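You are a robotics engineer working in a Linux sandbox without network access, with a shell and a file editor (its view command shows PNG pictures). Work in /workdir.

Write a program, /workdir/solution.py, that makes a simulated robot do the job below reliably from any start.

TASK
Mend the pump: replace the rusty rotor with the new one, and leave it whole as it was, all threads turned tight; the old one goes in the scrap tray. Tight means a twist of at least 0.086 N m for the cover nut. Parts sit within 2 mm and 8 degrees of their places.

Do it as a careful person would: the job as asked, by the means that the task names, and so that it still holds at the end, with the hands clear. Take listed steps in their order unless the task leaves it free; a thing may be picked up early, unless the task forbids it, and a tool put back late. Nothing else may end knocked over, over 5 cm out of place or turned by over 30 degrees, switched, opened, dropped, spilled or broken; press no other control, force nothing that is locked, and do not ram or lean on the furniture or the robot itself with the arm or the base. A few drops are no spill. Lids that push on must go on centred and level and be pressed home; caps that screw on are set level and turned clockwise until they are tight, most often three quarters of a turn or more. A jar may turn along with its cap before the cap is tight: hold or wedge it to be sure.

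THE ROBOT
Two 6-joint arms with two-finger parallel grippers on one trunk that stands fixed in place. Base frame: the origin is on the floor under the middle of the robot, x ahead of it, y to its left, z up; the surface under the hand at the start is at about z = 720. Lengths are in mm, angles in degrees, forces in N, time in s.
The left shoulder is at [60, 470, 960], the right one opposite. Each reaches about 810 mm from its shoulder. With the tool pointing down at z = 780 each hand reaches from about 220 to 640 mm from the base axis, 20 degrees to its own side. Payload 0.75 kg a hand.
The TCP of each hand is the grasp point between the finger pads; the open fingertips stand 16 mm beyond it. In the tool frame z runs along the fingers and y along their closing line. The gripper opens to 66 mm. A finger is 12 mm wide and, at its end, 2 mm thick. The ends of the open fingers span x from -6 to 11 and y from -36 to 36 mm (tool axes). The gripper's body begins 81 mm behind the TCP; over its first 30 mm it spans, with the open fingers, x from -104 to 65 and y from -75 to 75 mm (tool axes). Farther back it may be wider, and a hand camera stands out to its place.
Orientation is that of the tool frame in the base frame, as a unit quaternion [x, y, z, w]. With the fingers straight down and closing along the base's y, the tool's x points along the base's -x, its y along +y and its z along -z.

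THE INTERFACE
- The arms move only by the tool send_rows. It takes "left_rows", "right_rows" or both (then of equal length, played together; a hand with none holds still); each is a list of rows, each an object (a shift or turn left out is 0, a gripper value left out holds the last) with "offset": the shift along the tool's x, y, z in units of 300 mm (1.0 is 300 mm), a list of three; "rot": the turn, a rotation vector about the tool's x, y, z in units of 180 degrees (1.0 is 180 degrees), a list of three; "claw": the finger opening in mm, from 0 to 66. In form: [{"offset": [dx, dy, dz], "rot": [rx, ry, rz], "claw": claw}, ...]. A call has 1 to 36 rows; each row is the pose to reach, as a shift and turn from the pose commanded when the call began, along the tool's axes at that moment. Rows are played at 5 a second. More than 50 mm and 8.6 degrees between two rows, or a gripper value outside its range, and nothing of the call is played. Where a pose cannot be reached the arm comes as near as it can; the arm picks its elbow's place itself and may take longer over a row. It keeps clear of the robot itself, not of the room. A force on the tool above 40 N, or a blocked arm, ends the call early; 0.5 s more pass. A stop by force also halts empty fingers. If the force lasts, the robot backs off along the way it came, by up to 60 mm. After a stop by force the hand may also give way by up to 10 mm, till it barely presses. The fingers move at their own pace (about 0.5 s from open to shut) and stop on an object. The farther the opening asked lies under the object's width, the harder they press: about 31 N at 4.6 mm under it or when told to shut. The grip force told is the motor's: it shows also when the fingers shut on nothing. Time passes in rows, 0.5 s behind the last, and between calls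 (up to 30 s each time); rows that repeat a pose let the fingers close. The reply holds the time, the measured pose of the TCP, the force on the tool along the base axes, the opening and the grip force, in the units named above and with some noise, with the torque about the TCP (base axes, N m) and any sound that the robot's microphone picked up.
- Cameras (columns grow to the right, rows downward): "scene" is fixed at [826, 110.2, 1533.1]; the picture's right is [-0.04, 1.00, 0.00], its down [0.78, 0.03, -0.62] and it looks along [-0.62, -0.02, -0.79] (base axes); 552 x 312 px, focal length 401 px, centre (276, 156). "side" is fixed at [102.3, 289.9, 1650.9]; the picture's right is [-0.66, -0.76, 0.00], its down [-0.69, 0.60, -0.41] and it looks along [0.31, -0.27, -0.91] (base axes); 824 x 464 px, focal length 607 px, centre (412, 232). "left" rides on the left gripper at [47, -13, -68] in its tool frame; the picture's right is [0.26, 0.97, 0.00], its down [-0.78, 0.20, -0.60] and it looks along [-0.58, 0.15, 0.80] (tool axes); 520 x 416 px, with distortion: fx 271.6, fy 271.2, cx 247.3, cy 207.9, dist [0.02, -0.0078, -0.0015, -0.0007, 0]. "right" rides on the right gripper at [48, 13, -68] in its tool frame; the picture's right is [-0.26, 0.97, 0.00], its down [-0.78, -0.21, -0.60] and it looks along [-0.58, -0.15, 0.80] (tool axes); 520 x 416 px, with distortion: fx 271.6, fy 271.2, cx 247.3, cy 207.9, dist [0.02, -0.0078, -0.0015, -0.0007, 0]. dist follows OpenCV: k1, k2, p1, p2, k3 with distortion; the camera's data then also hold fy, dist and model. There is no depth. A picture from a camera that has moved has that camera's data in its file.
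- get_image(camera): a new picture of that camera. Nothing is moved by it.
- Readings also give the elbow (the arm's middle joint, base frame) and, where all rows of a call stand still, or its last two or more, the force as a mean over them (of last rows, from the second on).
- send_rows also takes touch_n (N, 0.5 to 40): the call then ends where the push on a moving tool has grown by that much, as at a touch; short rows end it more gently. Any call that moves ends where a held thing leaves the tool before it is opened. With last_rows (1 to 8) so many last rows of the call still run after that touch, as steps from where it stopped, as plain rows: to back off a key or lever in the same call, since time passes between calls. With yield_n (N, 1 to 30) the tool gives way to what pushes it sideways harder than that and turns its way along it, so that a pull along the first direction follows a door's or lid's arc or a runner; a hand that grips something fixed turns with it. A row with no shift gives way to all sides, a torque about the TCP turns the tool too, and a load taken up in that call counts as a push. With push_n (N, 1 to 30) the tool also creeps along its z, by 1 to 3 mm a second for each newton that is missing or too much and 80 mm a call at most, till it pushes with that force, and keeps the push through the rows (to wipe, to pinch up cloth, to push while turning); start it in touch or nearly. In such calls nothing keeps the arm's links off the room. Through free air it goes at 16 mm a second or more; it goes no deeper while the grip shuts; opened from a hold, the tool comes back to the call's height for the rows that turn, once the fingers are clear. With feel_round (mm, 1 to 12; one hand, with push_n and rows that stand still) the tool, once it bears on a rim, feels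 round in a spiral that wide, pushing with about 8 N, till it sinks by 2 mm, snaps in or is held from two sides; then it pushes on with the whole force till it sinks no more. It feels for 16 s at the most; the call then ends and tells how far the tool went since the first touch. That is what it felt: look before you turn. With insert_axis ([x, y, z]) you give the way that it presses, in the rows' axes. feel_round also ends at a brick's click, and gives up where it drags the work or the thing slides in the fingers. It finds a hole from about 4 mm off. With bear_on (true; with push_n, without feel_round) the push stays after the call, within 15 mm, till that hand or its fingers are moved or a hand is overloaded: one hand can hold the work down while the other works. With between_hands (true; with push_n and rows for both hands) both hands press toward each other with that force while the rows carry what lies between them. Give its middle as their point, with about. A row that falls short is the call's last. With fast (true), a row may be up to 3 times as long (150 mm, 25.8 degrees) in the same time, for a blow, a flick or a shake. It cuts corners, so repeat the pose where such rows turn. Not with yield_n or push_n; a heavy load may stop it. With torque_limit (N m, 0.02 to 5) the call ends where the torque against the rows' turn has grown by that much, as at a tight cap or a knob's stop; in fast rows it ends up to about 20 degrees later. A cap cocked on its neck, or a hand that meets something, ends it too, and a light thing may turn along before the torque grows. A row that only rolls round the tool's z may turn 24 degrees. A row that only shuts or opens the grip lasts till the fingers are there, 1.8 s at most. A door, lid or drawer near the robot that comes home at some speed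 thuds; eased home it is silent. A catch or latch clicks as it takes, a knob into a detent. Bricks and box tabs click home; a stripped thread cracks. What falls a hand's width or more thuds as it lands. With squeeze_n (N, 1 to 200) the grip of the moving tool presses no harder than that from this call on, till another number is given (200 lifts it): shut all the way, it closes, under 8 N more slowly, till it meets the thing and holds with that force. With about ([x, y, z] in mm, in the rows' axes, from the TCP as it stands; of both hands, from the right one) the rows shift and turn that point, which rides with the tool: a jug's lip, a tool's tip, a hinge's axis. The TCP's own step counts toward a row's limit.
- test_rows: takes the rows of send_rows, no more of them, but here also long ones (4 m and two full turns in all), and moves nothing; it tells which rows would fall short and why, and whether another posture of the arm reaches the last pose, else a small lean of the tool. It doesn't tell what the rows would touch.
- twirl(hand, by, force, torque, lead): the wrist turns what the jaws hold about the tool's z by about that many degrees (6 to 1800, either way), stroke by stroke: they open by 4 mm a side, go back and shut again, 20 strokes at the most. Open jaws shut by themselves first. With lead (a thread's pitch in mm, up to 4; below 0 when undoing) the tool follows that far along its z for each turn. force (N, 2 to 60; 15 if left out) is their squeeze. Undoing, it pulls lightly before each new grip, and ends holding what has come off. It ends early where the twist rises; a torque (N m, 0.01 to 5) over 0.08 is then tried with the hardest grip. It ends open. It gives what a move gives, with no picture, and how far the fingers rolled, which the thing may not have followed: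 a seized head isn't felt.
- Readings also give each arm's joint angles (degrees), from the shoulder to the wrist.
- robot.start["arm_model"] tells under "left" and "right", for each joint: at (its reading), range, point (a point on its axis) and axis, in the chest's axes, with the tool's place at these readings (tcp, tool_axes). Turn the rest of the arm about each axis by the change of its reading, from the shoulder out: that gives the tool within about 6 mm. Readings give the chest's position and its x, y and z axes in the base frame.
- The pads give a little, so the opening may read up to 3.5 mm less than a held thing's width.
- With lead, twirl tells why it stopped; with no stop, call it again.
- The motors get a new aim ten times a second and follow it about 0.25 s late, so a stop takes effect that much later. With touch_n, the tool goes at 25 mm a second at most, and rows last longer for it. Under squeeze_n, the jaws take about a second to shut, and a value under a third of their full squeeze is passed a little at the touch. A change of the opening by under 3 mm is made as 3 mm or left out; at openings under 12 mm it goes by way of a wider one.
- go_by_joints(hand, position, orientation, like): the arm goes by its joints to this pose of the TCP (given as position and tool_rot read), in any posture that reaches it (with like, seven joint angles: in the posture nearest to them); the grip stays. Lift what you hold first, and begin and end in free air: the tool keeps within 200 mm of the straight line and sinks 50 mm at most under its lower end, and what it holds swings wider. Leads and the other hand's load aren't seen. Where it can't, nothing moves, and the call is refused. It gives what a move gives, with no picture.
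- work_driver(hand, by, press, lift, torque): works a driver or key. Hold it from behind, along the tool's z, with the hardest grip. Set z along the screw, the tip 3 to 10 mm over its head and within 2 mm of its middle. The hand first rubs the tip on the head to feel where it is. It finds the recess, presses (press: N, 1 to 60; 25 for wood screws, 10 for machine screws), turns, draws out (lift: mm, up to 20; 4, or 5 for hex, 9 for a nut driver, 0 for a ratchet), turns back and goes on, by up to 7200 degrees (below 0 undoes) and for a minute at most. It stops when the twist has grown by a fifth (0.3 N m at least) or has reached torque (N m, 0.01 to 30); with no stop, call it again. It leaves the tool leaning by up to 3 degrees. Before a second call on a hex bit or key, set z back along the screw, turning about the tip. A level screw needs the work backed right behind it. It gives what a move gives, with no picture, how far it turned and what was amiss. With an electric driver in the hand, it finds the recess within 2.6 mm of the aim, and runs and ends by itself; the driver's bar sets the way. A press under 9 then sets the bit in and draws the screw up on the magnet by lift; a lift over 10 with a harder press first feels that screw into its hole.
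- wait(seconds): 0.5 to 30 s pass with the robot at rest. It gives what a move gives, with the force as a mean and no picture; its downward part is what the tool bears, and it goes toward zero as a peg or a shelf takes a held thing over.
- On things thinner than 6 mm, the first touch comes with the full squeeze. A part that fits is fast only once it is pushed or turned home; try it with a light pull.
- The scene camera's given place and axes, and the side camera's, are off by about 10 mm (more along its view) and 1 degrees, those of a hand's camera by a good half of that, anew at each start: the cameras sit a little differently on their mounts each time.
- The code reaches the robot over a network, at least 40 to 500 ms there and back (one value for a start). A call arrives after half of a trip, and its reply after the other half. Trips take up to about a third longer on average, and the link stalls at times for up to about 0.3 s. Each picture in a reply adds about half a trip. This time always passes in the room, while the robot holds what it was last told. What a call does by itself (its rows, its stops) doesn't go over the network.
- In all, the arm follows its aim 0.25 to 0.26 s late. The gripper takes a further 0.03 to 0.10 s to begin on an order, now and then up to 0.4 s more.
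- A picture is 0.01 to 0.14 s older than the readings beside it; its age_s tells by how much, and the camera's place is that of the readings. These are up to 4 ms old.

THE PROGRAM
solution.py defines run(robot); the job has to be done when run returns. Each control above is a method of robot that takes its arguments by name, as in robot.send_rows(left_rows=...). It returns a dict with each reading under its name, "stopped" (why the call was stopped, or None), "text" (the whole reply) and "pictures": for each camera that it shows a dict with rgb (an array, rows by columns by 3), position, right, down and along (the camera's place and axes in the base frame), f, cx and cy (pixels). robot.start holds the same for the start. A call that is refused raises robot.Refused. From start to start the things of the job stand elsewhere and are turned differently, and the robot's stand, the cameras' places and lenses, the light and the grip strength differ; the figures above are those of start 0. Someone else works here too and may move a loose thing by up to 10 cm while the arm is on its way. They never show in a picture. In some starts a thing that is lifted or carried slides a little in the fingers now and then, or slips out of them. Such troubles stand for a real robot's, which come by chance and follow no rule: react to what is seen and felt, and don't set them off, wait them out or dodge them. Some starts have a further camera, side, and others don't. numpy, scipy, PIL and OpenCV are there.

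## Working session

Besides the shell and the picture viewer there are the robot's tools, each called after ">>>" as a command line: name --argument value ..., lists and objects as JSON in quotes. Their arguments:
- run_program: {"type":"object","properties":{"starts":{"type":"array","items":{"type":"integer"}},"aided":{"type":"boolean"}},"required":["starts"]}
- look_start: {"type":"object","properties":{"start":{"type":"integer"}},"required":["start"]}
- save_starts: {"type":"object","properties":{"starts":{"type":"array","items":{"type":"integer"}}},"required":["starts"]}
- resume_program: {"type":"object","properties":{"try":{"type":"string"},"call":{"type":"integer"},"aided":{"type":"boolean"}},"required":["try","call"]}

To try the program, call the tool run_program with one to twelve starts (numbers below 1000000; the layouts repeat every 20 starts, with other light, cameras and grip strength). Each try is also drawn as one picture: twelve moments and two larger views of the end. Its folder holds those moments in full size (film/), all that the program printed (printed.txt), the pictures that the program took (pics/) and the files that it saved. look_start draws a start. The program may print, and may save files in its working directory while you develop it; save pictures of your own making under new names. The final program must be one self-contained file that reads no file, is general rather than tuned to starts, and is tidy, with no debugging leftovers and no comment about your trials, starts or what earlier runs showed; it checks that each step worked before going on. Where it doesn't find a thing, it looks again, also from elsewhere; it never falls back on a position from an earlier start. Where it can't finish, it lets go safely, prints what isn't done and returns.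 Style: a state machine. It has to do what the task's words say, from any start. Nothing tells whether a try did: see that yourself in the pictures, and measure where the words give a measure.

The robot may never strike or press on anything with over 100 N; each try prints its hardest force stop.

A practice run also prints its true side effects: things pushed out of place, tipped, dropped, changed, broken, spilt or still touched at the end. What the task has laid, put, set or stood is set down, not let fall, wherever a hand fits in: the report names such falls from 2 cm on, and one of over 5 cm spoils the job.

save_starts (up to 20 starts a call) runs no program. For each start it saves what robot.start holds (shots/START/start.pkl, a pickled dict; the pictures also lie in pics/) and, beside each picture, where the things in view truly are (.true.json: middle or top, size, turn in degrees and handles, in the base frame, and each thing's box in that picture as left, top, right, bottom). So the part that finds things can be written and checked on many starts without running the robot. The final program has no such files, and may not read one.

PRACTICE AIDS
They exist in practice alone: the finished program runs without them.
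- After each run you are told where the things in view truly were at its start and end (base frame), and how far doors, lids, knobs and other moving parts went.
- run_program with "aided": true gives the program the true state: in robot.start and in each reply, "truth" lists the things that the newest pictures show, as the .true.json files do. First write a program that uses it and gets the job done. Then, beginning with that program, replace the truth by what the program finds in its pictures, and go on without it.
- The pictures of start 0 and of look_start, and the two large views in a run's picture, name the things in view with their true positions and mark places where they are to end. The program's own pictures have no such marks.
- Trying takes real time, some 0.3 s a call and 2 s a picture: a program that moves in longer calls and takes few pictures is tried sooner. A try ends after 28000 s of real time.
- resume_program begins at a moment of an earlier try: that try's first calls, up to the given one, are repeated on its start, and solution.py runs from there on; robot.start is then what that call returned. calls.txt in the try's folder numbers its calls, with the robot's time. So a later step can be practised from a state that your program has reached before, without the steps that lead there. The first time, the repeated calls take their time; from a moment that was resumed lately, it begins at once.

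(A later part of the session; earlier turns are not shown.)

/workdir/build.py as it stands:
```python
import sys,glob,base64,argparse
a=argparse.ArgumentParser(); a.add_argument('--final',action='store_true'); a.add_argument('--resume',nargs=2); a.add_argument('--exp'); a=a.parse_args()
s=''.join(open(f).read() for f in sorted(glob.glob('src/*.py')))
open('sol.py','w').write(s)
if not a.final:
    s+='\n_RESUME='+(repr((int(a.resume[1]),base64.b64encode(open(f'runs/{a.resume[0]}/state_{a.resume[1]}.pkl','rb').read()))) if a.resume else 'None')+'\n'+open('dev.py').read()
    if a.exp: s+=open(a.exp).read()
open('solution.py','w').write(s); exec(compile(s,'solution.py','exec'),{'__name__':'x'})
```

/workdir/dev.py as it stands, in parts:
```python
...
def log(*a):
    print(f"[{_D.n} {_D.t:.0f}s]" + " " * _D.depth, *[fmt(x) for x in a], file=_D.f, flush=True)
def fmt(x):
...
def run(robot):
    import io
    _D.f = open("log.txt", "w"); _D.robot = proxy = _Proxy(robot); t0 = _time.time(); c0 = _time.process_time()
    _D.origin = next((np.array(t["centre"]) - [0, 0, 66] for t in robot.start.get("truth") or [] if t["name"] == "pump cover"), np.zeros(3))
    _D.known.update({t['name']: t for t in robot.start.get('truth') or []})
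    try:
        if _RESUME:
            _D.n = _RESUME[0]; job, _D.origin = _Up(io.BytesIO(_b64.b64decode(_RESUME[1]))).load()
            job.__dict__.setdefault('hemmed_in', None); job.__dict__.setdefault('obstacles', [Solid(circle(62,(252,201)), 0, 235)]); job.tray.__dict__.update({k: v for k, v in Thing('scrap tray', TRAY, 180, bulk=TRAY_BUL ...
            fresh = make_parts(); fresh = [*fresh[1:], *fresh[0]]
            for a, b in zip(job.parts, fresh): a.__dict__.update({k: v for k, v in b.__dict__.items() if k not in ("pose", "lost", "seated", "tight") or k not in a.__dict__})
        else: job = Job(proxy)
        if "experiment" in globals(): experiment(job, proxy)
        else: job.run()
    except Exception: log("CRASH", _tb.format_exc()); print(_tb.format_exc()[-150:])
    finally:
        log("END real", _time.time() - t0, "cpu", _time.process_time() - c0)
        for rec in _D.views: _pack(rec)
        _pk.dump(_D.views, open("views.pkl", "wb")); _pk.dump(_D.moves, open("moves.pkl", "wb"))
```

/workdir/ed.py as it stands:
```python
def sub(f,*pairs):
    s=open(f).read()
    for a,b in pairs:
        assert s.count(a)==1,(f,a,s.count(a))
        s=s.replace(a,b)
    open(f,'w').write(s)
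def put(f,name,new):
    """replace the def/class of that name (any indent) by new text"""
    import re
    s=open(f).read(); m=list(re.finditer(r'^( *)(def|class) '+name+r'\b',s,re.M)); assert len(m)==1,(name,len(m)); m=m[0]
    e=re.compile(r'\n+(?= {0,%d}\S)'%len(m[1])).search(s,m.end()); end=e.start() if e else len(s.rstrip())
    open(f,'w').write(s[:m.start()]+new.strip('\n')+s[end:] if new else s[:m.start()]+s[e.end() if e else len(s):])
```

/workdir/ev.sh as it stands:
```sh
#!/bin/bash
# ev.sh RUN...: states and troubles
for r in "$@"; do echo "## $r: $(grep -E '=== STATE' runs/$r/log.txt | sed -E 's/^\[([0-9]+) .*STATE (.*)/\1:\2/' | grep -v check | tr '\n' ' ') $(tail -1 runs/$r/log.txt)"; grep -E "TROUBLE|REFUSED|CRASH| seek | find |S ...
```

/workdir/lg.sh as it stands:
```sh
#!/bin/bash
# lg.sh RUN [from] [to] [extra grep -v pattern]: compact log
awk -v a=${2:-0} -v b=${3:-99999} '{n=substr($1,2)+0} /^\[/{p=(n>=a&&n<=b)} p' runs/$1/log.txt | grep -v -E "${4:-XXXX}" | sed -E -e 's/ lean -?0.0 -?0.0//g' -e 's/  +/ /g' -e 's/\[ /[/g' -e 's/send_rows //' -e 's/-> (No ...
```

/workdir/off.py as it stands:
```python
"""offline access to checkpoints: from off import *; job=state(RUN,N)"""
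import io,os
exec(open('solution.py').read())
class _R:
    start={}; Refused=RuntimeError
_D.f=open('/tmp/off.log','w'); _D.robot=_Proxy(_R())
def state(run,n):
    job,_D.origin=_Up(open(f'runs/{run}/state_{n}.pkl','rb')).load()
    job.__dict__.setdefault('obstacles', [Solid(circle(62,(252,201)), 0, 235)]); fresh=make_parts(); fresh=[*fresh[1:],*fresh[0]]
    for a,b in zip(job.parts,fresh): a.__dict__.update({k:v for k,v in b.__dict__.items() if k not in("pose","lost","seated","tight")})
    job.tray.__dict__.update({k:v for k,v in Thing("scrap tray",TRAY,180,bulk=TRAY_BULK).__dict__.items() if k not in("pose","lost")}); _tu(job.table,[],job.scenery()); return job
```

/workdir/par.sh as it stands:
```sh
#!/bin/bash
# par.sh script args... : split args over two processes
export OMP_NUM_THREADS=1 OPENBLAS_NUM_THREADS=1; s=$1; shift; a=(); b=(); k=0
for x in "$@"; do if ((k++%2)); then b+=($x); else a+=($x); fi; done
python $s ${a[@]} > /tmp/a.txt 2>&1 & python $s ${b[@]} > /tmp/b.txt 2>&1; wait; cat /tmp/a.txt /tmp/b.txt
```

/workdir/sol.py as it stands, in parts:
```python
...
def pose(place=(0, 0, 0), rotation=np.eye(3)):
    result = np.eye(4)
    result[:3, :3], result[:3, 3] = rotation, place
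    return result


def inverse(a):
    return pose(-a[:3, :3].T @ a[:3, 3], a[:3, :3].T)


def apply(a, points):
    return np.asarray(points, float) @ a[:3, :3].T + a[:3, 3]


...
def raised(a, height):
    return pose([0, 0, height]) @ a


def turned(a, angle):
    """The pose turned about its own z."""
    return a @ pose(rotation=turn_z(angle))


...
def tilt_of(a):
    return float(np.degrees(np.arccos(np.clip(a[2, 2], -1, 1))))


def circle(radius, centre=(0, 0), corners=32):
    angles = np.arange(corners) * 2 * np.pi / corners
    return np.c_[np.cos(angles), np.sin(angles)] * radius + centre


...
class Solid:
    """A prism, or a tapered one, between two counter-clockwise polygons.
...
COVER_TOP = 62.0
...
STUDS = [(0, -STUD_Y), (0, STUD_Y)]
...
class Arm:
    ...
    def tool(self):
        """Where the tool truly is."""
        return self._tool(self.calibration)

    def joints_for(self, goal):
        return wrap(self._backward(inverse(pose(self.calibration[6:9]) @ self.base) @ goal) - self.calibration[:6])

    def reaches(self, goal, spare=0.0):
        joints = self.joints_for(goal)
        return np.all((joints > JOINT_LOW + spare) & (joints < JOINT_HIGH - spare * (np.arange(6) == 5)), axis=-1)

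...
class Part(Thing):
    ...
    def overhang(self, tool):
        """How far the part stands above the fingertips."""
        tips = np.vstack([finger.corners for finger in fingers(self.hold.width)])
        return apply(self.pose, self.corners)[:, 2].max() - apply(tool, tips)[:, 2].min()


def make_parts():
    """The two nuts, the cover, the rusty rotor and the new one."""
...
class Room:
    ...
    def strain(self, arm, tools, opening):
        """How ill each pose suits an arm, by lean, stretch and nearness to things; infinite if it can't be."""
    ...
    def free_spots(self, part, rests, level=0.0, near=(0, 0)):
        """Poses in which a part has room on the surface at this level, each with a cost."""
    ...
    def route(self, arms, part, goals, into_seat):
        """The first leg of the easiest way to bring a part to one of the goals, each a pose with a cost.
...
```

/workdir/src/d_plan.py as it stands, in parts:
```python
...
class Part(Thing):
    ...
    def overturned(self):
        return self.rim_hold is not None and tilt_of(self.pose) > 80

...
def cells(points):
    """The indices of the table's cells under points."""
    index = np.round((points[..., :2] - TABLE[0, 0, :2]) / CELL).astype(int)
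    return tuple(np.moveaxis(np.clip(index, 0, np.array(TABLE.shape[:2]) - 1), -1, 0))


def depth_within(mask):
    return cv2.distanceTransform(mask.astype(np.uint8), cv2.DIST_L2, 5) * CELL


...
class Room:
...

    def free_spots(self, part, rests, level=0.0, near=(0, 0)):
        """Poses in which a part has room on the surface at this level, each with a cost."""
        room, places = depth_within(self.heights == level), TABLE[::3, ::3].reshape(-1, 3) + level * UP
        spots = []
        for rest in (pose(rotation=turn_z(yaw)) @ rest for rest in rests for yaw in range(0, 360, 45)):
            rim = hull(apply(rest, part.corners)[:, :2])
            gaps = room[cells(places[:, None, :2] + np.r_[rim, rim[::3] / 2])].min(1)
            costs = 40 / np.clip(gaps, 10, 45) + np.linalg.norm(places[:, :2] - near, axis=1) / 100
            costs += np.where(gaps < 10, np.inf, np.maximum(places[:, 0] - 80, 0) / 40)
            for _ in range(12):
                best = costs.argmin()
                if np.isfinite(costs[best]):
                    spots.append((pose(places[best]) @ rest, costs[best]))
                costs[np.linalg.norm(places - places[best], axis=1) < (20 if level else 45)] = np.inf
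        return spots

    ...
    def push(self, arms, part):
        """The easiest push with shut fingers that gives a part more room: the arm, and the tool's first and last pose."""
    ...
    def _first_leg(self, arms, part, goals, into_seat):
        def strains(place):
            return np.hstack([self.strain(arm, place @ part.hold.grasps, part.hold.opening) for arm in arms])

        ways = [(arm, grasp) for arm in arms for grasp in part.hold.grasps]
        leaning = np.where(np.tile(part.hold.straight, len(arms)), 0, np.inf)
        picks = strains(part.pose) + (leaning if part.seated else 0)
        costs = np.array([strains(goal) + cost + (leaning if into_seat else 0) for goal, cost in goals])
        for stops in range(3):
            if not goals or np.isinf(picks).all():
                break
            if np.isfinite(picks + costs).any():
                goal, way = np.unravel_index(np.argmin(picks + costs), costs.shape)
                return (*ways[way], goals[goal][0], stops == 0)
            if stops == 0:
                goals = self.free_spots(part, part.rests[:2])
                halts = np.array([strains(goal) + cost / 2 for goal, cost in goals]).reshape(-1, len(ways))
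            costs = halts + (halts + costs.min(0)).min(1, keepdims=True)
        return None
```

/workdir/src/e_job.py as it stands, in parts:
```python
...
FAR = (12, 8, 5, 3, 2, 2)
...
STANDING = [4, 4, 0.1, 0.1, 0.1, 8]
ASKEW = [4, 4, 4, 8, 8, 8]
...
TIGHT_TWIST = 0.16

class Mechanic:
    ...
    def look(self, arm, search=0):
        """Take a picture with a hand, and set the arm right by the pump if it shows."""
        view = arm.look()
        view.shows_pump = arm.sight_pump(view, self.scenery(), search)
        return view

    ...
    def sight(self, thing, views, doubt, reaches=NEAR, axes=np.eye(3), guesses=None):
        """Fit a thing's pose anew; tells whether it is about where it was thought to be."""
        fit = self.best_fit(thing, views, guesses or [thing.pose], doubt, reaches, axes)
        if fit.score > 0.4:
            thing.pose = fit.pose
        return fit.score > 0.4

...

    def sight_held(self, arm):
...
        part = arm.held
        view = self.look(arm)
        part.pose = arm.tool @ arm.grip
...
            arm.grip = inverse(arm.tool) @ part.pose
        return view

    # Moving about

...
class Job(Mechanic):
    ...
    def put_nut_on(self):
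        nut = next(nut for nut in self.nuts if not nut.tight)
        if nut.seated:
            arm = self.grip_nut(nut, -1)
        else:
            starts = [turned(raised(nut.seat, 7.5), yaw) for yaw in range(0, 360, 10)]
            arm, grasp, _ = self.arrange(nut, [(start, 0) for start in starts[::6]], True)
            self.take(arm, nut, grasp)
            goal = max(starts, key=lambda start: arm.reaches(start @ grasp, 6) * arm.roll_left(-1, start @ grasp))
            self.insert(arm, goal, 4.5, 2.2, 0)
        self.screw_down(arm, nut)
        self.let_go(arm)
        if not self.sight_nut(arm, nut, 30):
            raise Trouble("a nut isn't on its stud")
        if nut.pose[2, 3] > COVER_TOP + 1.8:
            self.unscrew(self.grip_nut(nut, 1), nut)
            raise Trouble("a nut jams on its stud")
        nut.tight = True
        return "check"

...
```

```bash
cd /workdir && python - <<'E'
from ed import *
f='src/e_job.py'
put(f,'sight_held','''
    def sight_held(self, arm):
        """See how the held part sits in the fingers by now; it may have slid down in them."""
        part = arm.held
        view = self.look(arm)
        part.pose = arm.tool @ arm.grip
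        guesses = [raised(part.pose, -slide) for slide in np.arange(0, np.clip(part.overhang(arm.tool) - 3, 1, 25), 7)]
        if self.sight(part, [view], IN_HAND, FAR, arm.tool[:3, :3], guesses):
            arm.grip = inverse(arm.tool) @ part.pose
        return view
''')
sub(f,('''ASKEW = [4, 4, 4, 8, 8, 8]
''','''ASKEW = [4, 4, 4, 8, 8, 8]
IN_HAND = [0.7, 0.3, 2.5, 0.5, 4, 1.5]
'''))
s=open('dev.py').read()
s=s.replace("job.__dict__.setdefault('hemmed_in', None);","job.__dict__.setdefault('hemmed_in', None); job.__dict__.setdefault('obstacles', [Solid(circle(62,(252,201)), 0, 235)]);")
open('dev.py','w').write(s)
s=open('off.py').read()
s=s.replace("    fresh=make_parts()","    job.__dict__.setdefault('obstacles', [Solid(circle(62,(252,201)), 0, 235)]); fresh=make_parts()")
open('off.py','w').write(s)
E
python build.py --resume 025_start81 233
```

```text
(no output)
```

>>> resume_program --try "025_start81" --call 233 --aided true

```text
start 81: the program ran to its end; ended at 1770 s after 577 calls; force stops 0; side effects: none; picture: runs/026_start81/film.png
truly, at the start (base frame, mm): rotor middle [383.0, -211.0, 751.0], turned 112.0 degrees; pump cover middle [320.0, 20.0, 786.0], turned -90.0 degrees; cover nut middle [320.0, 68.0, 788.0], turned -90.0 degrees; cover nut middle [320.0, -28.0, 788.0], turned -90.0 degrees; rusty rotor middle [320.0, 20.0, 781.0], turned -90.0 degrees; scrap top [360.0, 190.0, 724.0], turned -90.0 degrees; kitchen roll middle [570.0, 220.0, 835.0], turned 90.0 degrees; scrap tray middle [360.0, 190.0, 735.0], turned -90.0 degrees; rotor rest middle [426.0, -181.0, 731.0], turned -129.0 degrees; leaflet middle [584.0, -62.0, 853.0], turned -90.0 degrees; folded blue shorts middle [279.0, -462.0, 744.0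], turned -89.0 degrees; folded blue shorts middle [283.0, -458.0, 728.0], turned -91.0 degrees
truly, at the end (base frame, mm): outer rotor ring middle [320.0, 23.0, 767.0], turned -90.0 degrees; rotor middle [320.0, 20.0, 781.0], turned 89.0 degrees; pump cover middle [320.0, 20.0, 786.0], turned -90.0 degrees; cover nut middle [275.0, -142.0, 725.0], turned 47.0 degrees; cover nut middle [408.0, 87.0, 725.0], turned -60.0 degrees; rusty rotor middle [363.0, 195.0, 755.0], turned -136.0 degrees; scrap top [360.0, 191.0, 724.0], turned -90.0 degrees; folded blue shorts middle [279.0, -462.0, 744.0], turned -89.0 degrees; folded blue shorts middle [283.0, -458.0, 728.0], turned -91.0 degrees; scrap tray middle [360.0, 191.0, 735.0], turned -90.0 degrees; kitchen roll middle [570.0, 220.0, 835.0], turned 90.0 degrees; rotor rest middle [426.0, -181.0, 731.0], turned -129.0 degrees
597 no hand can move the nut from where it is
631 no hand can move the nut from where it is
668 no hand can move the nut from where it is
703 no hand can move the nut from where it is
739 no hand can move the nut from where it is
774 no hand can move the nut from where it is
Stopped, as no hand can move the nut from where it is. Not done: put nut on
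```

```bash
cd /workdir && ./ev.sh 026_start81 | head -24 | cut -c1-400; grep -E "TRUTH.*nut" runs/026_start81/log.txt | sed -E 's/  +/ /g' | cut -c1-120 | grep -v " 48\. \|-48\. " | head; ./lg.sh 026_start81 555 600 "correct|\. (left|right)| fit \[|sight |best_views|roll |move |travel" | cut -c1-160 | tail -32
```

```text
## 026_start81: 253:turn_over 307:take_nut_off 416:take_cover_off 459:scrap_old_rotor 499:fit_new_rotor 545:put_cover_on 597:put_nut_on 597:recover 607:push_clear 631:put_nut_on 631:recover 641:push_clear 668:put_nut_on 668:recover 678:push_clear 703:put_nut_on 703:recover 713:push_clear 739:put_nut_on 739:recover 749:push_clear 774:put_nut_on 774:recover 784:push_clear 808:put_nut_on 808:finish  
[242 526s] find Job nut  -> True
[253 565s] find Job nut  25 -> True
[253 565s] seek Job nut  -> 
[299 664s] find Job nut  -> True
[307 690s] find Job nut  25 -> True
[307 690s] seek Job nut  -> 
[597 1203s] route Room [right left] nut [[<0.0 48.1 69.5 yaw 0 lean 0.0 0.0> 0] [<0.0 48.1 69.5 yaw 60 lean 0.0 0.0> 0] [<0.0 48.1 69.5 yaw 120 lean 0.0 0.0> 0] [<0.0 48.1 69.5 yaw 180 lean 
[623 1254s] find Job nut  -> True
[631 1282s] find Job nut  25 -> True
[631 1282s] seek Job nut  -> 
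[631 1282s] route Room [right left] nut [[<0.0 48.1 69.5 yaw 0 lean 0.0 0.0> 0] [<0.0 48.1 69.5 yaw 60 lean 0.0 0.0> 0] [<0.0 48.1 69.5 yaw 120 lean 0.0 0.0> 0] [<0.0 48.1 69.5 yaw 180 lean 
[660 1346s] find Job nut  -> True
[668 1374s] find Job nut  25 -> True
[668 1374s] seek Job nut  -> 
[668 1374s] route Room [right left] nut [[<0.0 48.1 69.5 yaw 0 lean 0.0 0.0> 0] [<0.0 48.1 69.5 yaw 60 lean 0.0 0.0> 0] [<0.0 48.1 69.5 yaw 120 lean 0.0 0.0> 0] [<0.0 48.1 69.5 yaw 180 lean 
[695 1441s] find Job nut  -> True
[703 1468s] find Job nut  25 -> True
[703 1468s] seek Job nut  -> 
[703 1468s] route Room [right left] nut [[<0.0 48.1 69.5 yaw 0 lean 0.0 0.0> 0] [<0.0 48.1 69.5 yaw 60 lean 0.0 0.0> 0] [<0.0 48.1 69.5 yaw 120 lean 0.0 0.0> 0] [<0.0 48.1 69.5 yaw 180 lean 
[731 1528s] find Job nut  -> True
[739 1555s] find Job nut  25 -> True
[739 1555s] seek Job nut  -> 
[739 1555s] route Room [right left] nut [[<0.0 48.1 69.5 yaw 0 lean 0.0 0.0> 0] [<0.0 48.1 69.5 yaw 60 lean 0.0 0.0> 0] [<0.0 48.1 69.5 yaw 120 lean 0.0 0.0> 0] [<0.0 48.1 69.5 yaw 180 lean 
[236 518s] TRUTH rotor [ 63. -231. 31.] y112.0 t0; pump cover [ 0. 0. 66.] y-90.0 t0; cover nut [ 89. -68. 8.] y180.0 t9
[271 617s] TRUTH cover nut [ 89. -67. 27.] y-179.0 t92
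[293 657s] TRUTH cover nut [ -52. -126. 5.] y54.0 t0
[395 870s] TRUTH cover nut [88. 66. 40.] y-60.0 t0
[397 874s] TRUTH cover nut [87. 68. 15.] y-60.0 t1
[403 881s] TRUTH cover nut [88. 67. 6.] y-60.0 t1
[407 887s] TRUTH cover nut [88. 67. 5.] y-60.0 t0
[617 1246s] TRUTH cover nut [ -19. -172. 5.] y50.0 t0
[654 1339s] TRUTH cover nut [ 4. -195. 5.] y47.0 t0
[689 1434s] TRUTH cover nut [ -28. -158. 5.] y44.0 t0
[585 1186s] relax right at <0.5 2.9 80.4 yaw 90 lean 0.3 0.2 v> press -1.24
[586 1188s] . right [319.8, 26.0, 801.3] F [-2.7, -5.4, -0.9] T [0.02, -0.01, -0.02] w 41.30 0.10
[587 1190s] . right [320.2, 26.3, 828.3] F [0.8, 1.4, -2.8] T [0.11, -0.03, -0.01] w 41.30 0.00
[587 1190s] let_go right -> None
[588 1190s] TRUTH rotor [0. 0. 61.] y89.0 t0
[588 1190s] posefit [view588] 133 0.88 <0.1 -0.4 53.9 yaw 0> cover [0.09 -0.41 -0.14 0.01 -0.02 0.09]
[588 1190s] note_seated cover -> None
[588 1190s] leave_seated right <0.0 0.0 54.0 yaw 0> -> None
[588 1190s] put_cover_on -> check
[588 1190s] === STATE check
[589 1193s] . right [320.8, 26.7, 831.7] F [1.6, 1.7, -2.5] T [0.11, 0.01, -0.04] w 41.30 0.20
[590 1195s] . right [319.3, 23.2, 891.3] F [-0.7, -0.5, -2.5] T [0.2, -0.05, -0.02] w 66.00 0.10
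[592 1198s] . right [320.0, 23.1, 892.1] F [2.1, 3.9, -0.9] T [0.0, 0.05, 0.01] w 66.00 0.00
[594 1200s] . right [319.9, 23.3, 893.5] F [3.5, 5.4, -0.5] T [-0.04, 0.06, 0.0] w 66.00 0.10
[596 1203s] . right [319.6, 23.3, 893.7] F [2.6, 3.7, -0.6] T [-0.03, 0.05, 0.02] w 66.00 0.10
[597 1203s] look_round right [0 0 170] -> [view591 view593 view595 view597]
[597 1203s] posefit [view597] 175 0.86 <39.5 170.8 -1.8 yaw -180 lean -0.3 0.1> scrap tray [-0.4 0.99 -1.68 -0.16 -0.36 0.08]
[597 1203s] is_gone scrap tray [view591 view593 view595 view597] -> False
[597 1203s] posefit [view597] 199 0.73 <43.4 175.2 2.9 yaw -47 lean -0.7 -0.3> rusty rotor [1.06 0.89 -1.07 0.32 -0.7 -1.06]
[597 1203s] is_gone rusty rotor [view591 view593 view595 view597] -> False
[597 1203s] posefit [view597] 150 0.58 <-51.4 -124.8 -0.1 yaw -5> nut [0.71 1.25 -0.08 0.03 0.02 1.8 ]
[597 1203s] is_gone nut [view591 view593 view595 view597] -> False
[597 1203s] posefit [view597] 383 0.64 <88.9 66.5 -1.8 yaw -2 lean 0.2 0.2> nut [1.57 -0.43 -1.8 -0.21 0.22 -3.86]
[597 1203s] is_gone nut [view591 view593 view595 view597] -> False
[597 1203s] check -> put_nut_on
[597 1203s] === STATE put_nut_on
[597 1203s] === STATE recover
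[598 1206s] . right [320.2, 23.5, 894.5] F [2.5, 4.3, -0.8] T [-0.07, 0.09, 0.02] w 66.00 0.10
[599 1207s] . right [320.7, 24.4, 899.1] F [-0.2, 0.0, -3.6] T [0.13, -0.11, 0.01] w 66.00 0.00
[599 1207s] recover -> check
[599 1207s] === STATE check
[600 1208s] . right [319.5, 23.3, 889.8] F [1.0, 0.5, 1.3] T [-0.12, 0.1, 0.02] w 66.00 0.10
```

```bash
cd /workdir && cat > t44.py <<'E'
exec(open('off.py').read())
job=state('026_start81',597); p=job.nuts[0]; print(fmt(p.pose), tilt_of(p.pose), apply(p.pose,p.corners)[:,2].min())
room=job.room(p); h=p.holds[0]
for arm in job.arms:
    c=room.strain(arm,p.pose@h.grasps,h.opening); print(arm.name,np.isfinite(c).sum(), arm.reaches(p.pose@h.grasps,6).sum())
E
python t44.py; ./lg.sh 026_start81 299 307 "correct|\. (left|right)| fit \[|sight |best_views|roll |move |travel" | cut -c1-160 | head -30
```

```text
<-52.1 -126.1 -0.0 yaw -7 lean 0.0 0.0> 0.0025128040794698487 -0.02187458676533859
right 14 47
left 1 19
[299 664s] look_round right [0 0 170] -> [view293 view295 view297 view299]
[299 664s] posefit [view299] 170 0.87 <39.3 170.6 -1.9 yaw -180 lean -0.1 0.5> scrap tray [-0.54 0.83 -1.77 -0.54 -0.1 0.1 ]
[299 664s] is_gone scrap tray [view293 view295 view297 view299] -> False
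[299 664s] posefit [view299] 154 0.75 <62.3 -230.6 -1.0 yaw 20 lean -0.2 0.4> new rotor [-0.12 1.18 -0.93 -0.35 -0.21 -1.97]
[299 664s] is_gone new rotor [view293 view295 view297 view299] -> False
[299 664s] posefit [view299] 174 0.61 <-50.9 -123.1 2.9 yaw 174 lean -5.2 6.1> nut [3.08 1.13 -6.2 10.36 6.32 -6.07]
[299 664s] posefit [view299] 171 0.61 <-51.7 -124.8 0.0 yaw -16> nut [0.31 0.27 0. 0. 0. -5.96]
[299 664s] posefit [view299] 166 0.59 <-51.3 -123.9 0.6 yaw -19 lean -2.5 -3.5> nut [0.34 0.86 0.57 3.62 -2.43 -3.27]
[299 664s] posefit [view299] 165 0.59 <-51.7 -124.7 0.0 yaw 42> nut [0.06 0.43 0. 0. -0. -4.93]
[299 664s] posefit [view299] 170 0.61 <-51.4 -123.8 0.6 yaw 40 lean -2.1 -3.6> nut [0.3 0.9 0.64 3.66 -2.03 -1.37]
[299 664s] posefit [view299] 167 0.60 <-51.7 -124.7 0.0 yaw 40> nut [-0.13 -0.1 0. 0. -0. -2.72]
[299 664s] posefit [view299] 165 0.59 <-51.5 -124.0 0.4 yaw 39 lean -2.2 -4.0> nut [0.24 0.72 0.37 4.01 -2.21 -0.9 ]
[299 664s] posefit [view299] 90 0.59 <-50.5 -117.9 8.6 yaw -167 lean 6.8 76.2 v> nut [0.74 0.23 -0. 0. 0. -5.4 ]
[299 664s] posefit [view299] 82 0.57 <-50.2 -118.1 8.6 yaw -169 lean 10.8 72.8 v> nut [0.3 -0.23 -0.02 1.25 -0.25 -4.17]
[299 664s] posefit [view299] 86 0.57 <-50.0 -118.0 8.6 yaw -174 lean 13.7 71.6 v> nut [0.53 -0.11 0. -0. -0. -3.51]
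[299 664s] posefit [view299] 81 0.57 <-50.7 -120.2 5.8 yaw -176 lean 15.7 69.8 v> nut [-0.62 -2.16 -2.82 0.26 -0.27 -2.13]
[299 664s] posefit [view299] 88 0.58 <-50.1 -118.0 8.6 yaw -173 lean 12.9 72.3 v> nut [0.25 -0.52 0. -0. -0. -4.83]
[299 664s] posefit [view299] 85 0.57 <-49.9 -117.5 9.1 yaw -177 lean 14.4 71.7 v> nut [0.22 0.45 0.51 -1.19 -0.71 -1.73]
[299 664s] posefit [view299] 88 0.58 <-50.1 -118.0 8.6 yaw -173 lean 12.2 72.7 v> nut [-0.08 0.03 0. -0. -0. -5.81]
[299 664s] posefit [view299] 86 0.57 <-49.8 -117.4 9.3 yaw -178 lean 14.6 71.6 v> nut [0.3 0.58 0.68 -1.4 -0.92 -2.65]
[299 664s] posefit [view299] 73 0.54 <-49.8 -118.3 8.6 yaw 171 lean 28.4 58.8 v> nut [-0.94 0.47 -0. 0. -0. 4.41]
[299 664s] posefit [view299] 86 0.69 <-51.0 -122.0 3.8 yaw -179 lean 23.9 59.6 v> nut [-1.21 -3.7 -4.77 4.45 -3.61 3.56]
[299 664s] posefit [view299] 95 0.58 <-52.6 -117.6 8.6 yaw -145 lean -14.5 71.0 v> nut [-0.48 -1.09 -0. 0. 0. -0.75]
[299 664s] posefit [view299] 91 0.63 <-52.4 -120.3 6.3 yaw -136 lean -6.8 69.1 v> nut [0.2 -2.75 -2.34 6.45 6.83 -6.1 ]
[299 664s] posefit [view299] 95 0.57 <-52.9 -117.7 8.6 yaw -143 lean -17.3 68.7 v> nut [0.44 0.74 -0. 0. 0. -2.37]
[299 664s] posefit [view299] 96 0.63 <-52.5 -119.8 6.9 yaw -134 lean -9.5 68.3 v> nut [0.37 -2.11 -1.69 5.91 6.71 -6.2 ]
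[299 664s] posefit [view299] 98 0.60 <-46.8 -120.0 8.6 yaw 123 lean 72.5 12.5 v> nut [0.05 -0.41 -0. 0. -0. -5.93]
[299 664s] posefit [view299] 105 0.64 <-46.7 -120.4 9.1 yaw 127 lean 72.7 8.9 v> nut [0.11 -0.4 0.48 4.9 -1.73 -2.48]
[299 664s] posefit [view299] 148 0.56 <-54.4 -126.7 9.1 yaw -16 lean -27.9 -60.9 v> nut [1.09 1.19 0.53 4.56 -1.01 8.01]
[299 664s] posefit [view299] 82 0.52 <-49.5 -117.1 8.6 yaw -107 lean 17.3 72.4 v> nut [-0.03 -0. 0. 0. 0. 6.11]
```

```bash
cd /workdir && cat >> t44.py <<'E'
starts = [turned(raised(p.seat, 7.5), yaw) for yaw in range(0, 360, 60)]
for arm in job.arms:
    print(arm.name,[np.isfinite(room.strain(arm,s@h.grasps,h.opening)[h.straight]).sum() for s in starts], arm.calibration)
    print(arm.joints_for(starts[0]@h.grasps[h.straight]))
G=room.free_spots(p,p.rests[:1])
for g,c in G[:12]: print(fmt(g),[(np.isfinite(room.strain(arm,g@h.grasps,h.opening)).sum(),np.isfinite(room.strain(arm,g@h.grasps,h.opening)[h.straight]).sum()) for arm in job.arms])
try: print(fmt(list(room.route(job.arms,p,[(s,0) for s in starts],True))))
except Trouble as e: print(e)
E
python t44.py | sed 's/np.int64//g'
```

```text
<-52.1 -126.1 -0.0 yaw -7 lean 0.0 0.0> 0.0025128040794698487 -0.02187458676533859
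right 14 47
left 1 19
right [(0), (0), (0), (0), (0), (0)] [  0.55   0.55  -0.43  -1.13   0.78  -2.04  11.07  -1.13   3.47   6.83   6.16 -11.13  -0.02   0.24  -0.42]
[[  63.99   65.86   27.87    1.13   85.37   66.58]
 [  64.06   66.17   27.26    1.13   85.68    6.65]
 [  64.12   65.94   27.73    1.13   85.44  -53.28]
 [  64.13   65.42   28.77    1.13   84.92 -113.28]
 [  64.07   65.13   29.34    1.13   84.64 -173.34]
 [  64.     65.35   28.91    1.13   84.85  126.59]]
left [(5), (5), (5), (5), (5), (5)] [ 1.15  0.05  0.28 -3.56  1.36  1.06 13.43 -2.04 -0.48  1.33  0.79 -6.02 -0.34  0.68 -0.37]
[[  56.31   34.99   87.39    3.56   55.93   56.4 ]
 [  56.3    34.86   87.63    3.56   55.81  116.39]
 [  56.38   34.79   87.76    3.56   55.75  176.47]
 [  56.47   34.85   87.65    3.56   55.8  -123.44]
 [  56.47   34.98   87.41    3.56   55.92  -63.44]
 [  56.39   35.05   87.28    3.56   55.98   -3.52]]
<-84.0 3.0 0.0 yaw 0 lean 0.0 0.0> [((0), (0)), ((0), (0))]
<-84.0 -42.0 0.0 yaw 0 lean 0.0 0.0> [((0), (0)), ((0), (0))]
<-84.0 48.0 0.0 yaw 0 lean 0.0 0.0> [((0), (0)), ((0), (0))]
<-3.0 -123.0 0.0 yaw 0 lean 0.0 0.0> [((32), (5)), ((3), (0))]
<42.0 -123.0 0.0 yaw 0 lean 0.0 0.0> [((27), (5)), ((0), (0))]
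<-48.0 -123.0 0.0 yaw 0 lean 0.0 0.0> [((16), (3)), ((2), (0))]
<-75.0 102.0 0.0 yaw 0 lean 0.0 0.0> [((0), (0)), ((2), (0))]
<87.0 -69.0 0.0 yaw 0 lean 0.0 0.0> [((21), (5)), ((4), (0))]
<-84.0 -87.0 0.0 yaw 0 lean 0.0 0.0> [((1), (0)), ((1), (0))]
<-3.0 -168.0 0.0 yaw 0 lean 0.0 0.0> [((35), (5)), ((4), (0))]
<87.0 -114.0 0.0 yaw 0 lean 0.0 0.0> [((21), (5)), ((1), (0))]
<-75.0 147.0 0.0 yaw 0 lean 0.0 0.0> [((0), (0)), ((5), (0))]
no hand can move the nut from where it is
```

```bash
cd /workdir; python - <<'E'
from ed import *
sub('src/d_plan.py',('level=0.0, near=(0, 0)):','level=0.0, near=(0, 0), count=12):'),
('            for _ in range(12):\n','            for _ in range(count):\n'),
('(20 if level else 45)','(20 if level else 156 / count ** 0.5)'),
('self.free_spots(part, part.rests[:2])','self.free_spots(part, part.rests[:1 if part.rim_hold and not part.overturned() else 2], count=32)'))
sub('src/e_job.py',('''        nut = next(nut for nut in self.nuts if not nut.tight)
''','''        if not any(nut.seated for nut in self.nuts):
            for nut, stud in zip(sorted(self.nuts, key=lambda nut: nut.pose[1, 3]), STUDS):
                nut.seat = pose([*stud, COVER_TOP])
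        nut = next(nut for nut in self.nuts if not nut.tight)
'''))
E
python build.py; cat > t48.py <<'E'
exec(open('off.py').read())
import sys,re,time
rng=np.random.default_rng(1)
for run in sys.argv[1:]:
    S={}
    for l in open(f'runs/{run}/log.txt'):
        m=re.match(r'\[(\d+) .*=== STATE (\w+)',l)
        if m: S.setdefault(m[2],[]).append(int(m[1]))
    for st,n in [(k,n) for k in ('fit_new_rotor','put_cover_on','put_nut_on') for n in S.get(k,[])[-2:]]:
        job=state(run,n); p={'fit_new_rotor':job.new,'put_cover_on':job.cover}.get(st) or next(n for n in job.nuts if not n.tight)
        G={'fit_new_rotor':[(turned(p.seat,y),0) for y in range(0,360,90)],'put_cover_on':[(p.seat,0)],'put_nut_on':[(turned(raised(p.seat,7.5),y),0) for y in range(0,360,60)]}[st]
        room=job.room(p); free=depth_within(room.heights==0); P=p.pose.copy(); res=[]; t=time.time()
        while len(res)<14:
            a=rng.uniform(0,6.283); d=rng.uniform(30,100); p.pose=pose([d*np.cos(a),d*np.sin(a),0])@P
            if free[cells(apply(p.pose,p.corners))].min()<6: continue
            try: res.append('.' if room.route(job.arms,p,G,True)[3] else 's')
            except Trouble:
                try: room.push(job.arms,p); k='P'
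                except Trouble: k='X'
                res.append(k+str(np.round(p.pose[:2,3]).astype(int).tolist()))
        print(run,np.round(inverse(job.arms[0].base)[:2,3]),p.name,np.round(P[:2,3]),''.join(res),round(time.time()-t),flush=True)
E
time ./par.sh t48.py 023_start21 023_start24 023_start28 023_start40 023_start43 023_start50 023_start51 023_start59 023_start46 023_start45
```

```text
023_start21 [324.  22.] new rotor [  63. -232.] .............. 1
023_start21 [324.  22.] cover [ -30. -159.] .............. 0
023_start21 [324.  22.] nut [87. 66.] s..s..s..P[124, 120].... 2
023_start21 [324.  22.] nut [106. -25.] .....s....ss.. 2
023_start28 [374. 126.] new rotor [  84. -116.] .............. 1
023_start28 [374. 126.] cover [ -65. -150.] .............. 0
023_start28 [374. 126.] nut [-85. 139.] s.s.s..ss.s.s. 4
023_start28 [374. 126.] nut [88. 66.] ........s.sss. 2
023_start43 [419.  20.] new rotor [   5. -230.] .............. 1
023_start43 [419.  20.] cover [-120.    2.] .............. 0
023_start43 [419.  20.] nut [-84. 110.] ....s.s..s.s.. 3
023_start43 [419.  20.] nut [ -10. -121.] ............s. 1
023_start51 [361. -22.] new rotor [  52. -202.] .............. 1
023_start51 [361. -22.] cover [ -83. -131.] .............. 0
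023_start51 [361. -22.] nut [-83. 135.] ....sss..sssss 5
023_start51 [361. -22.] nut [  68. -123.] ....s......... 1
023_start46 [423.  11.] new rotor [ -59. -149.] .............. 1
023_start46 [423.  11.] cover [-119.    2.] .............. 0
023_start46 [423.  11.] nut [-82. 110.] ............ss 1
023_start46 [423.  11.] nut [  54. -121.] s.s..s......ss 3
023_start24 [319.  26.] new rotor [  93. -155.] .............. 1
023_start24 [319.  26.] cover [ -30. -160.] .............. 0
023_start24 [319.  26.] nut [96. 58.] ......s.s..... 2
023_start24 [319.  26.] nut [ 87. -69.] ..s..P[77, 0]...s..s. 3
023_start40 [376.  81.] new rotor [ 97. -88.] .............. 1
023_start40 [376.  81.] cover [ -94. -132.] .............. 0
023_start40 [376.  81.] nut [-84. 138.] .s..sss....ss. 3
023_start40 [376.  81.] nut [89. 65.] .sss..P[127, 143]...P[79, 1].P[151, -6]. 2
023_start50 [316.  72.] new rotor [ 105. -111.] .............. 1
023_start50 [316.  72.] cover [ -39. -133.] .............. 0
023_start50 [316.  72.] nut [87. 65.] ..s......s...P[60, 94] 1
023_start50 [316.  72.] nut [107. -17.] ..ss.s....s... 3
023_start59 [410.  65.] new rotor [  -3. -231.] .............. 1
023_start59 [410.  65.] cover [-119.    2.] .............. 0
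023_start59 [410.  65.] nut [-83. 110.] ......ss...... 1
023_start59 [410.  65.] nut [-101. -116.] sss.ss.....s.. 4
023_start45 [320.  22.] new rotor [ 128. -217.] .............. 1
023_start45 [320.  22.] cover [ -40. -159.] .............. 0
023_start45 [320.  22.] nut [88. 65.] s.s...s..s..s. 3
023_start45 [320.  22.] nut [ 87. -88.] ..ss......s... 2
real	0m32.611s
user	1m2.889s
sys	0m1.175s
```

```bash
cd /workdir && python - <<'E'
from ed import *
sub('src/e_job.py',('''        if not any(nut.seated for nut in self.nuts):
            for nut, stud in zip(sorted(self.nuts, key=lambda nut: nut.pose[1, 3]), STUDS):
                nut.seat = pose([*stud, COVER_TOP])
''',''))
E
python build.py --exp exp6.py
```

```text
(no output)
```

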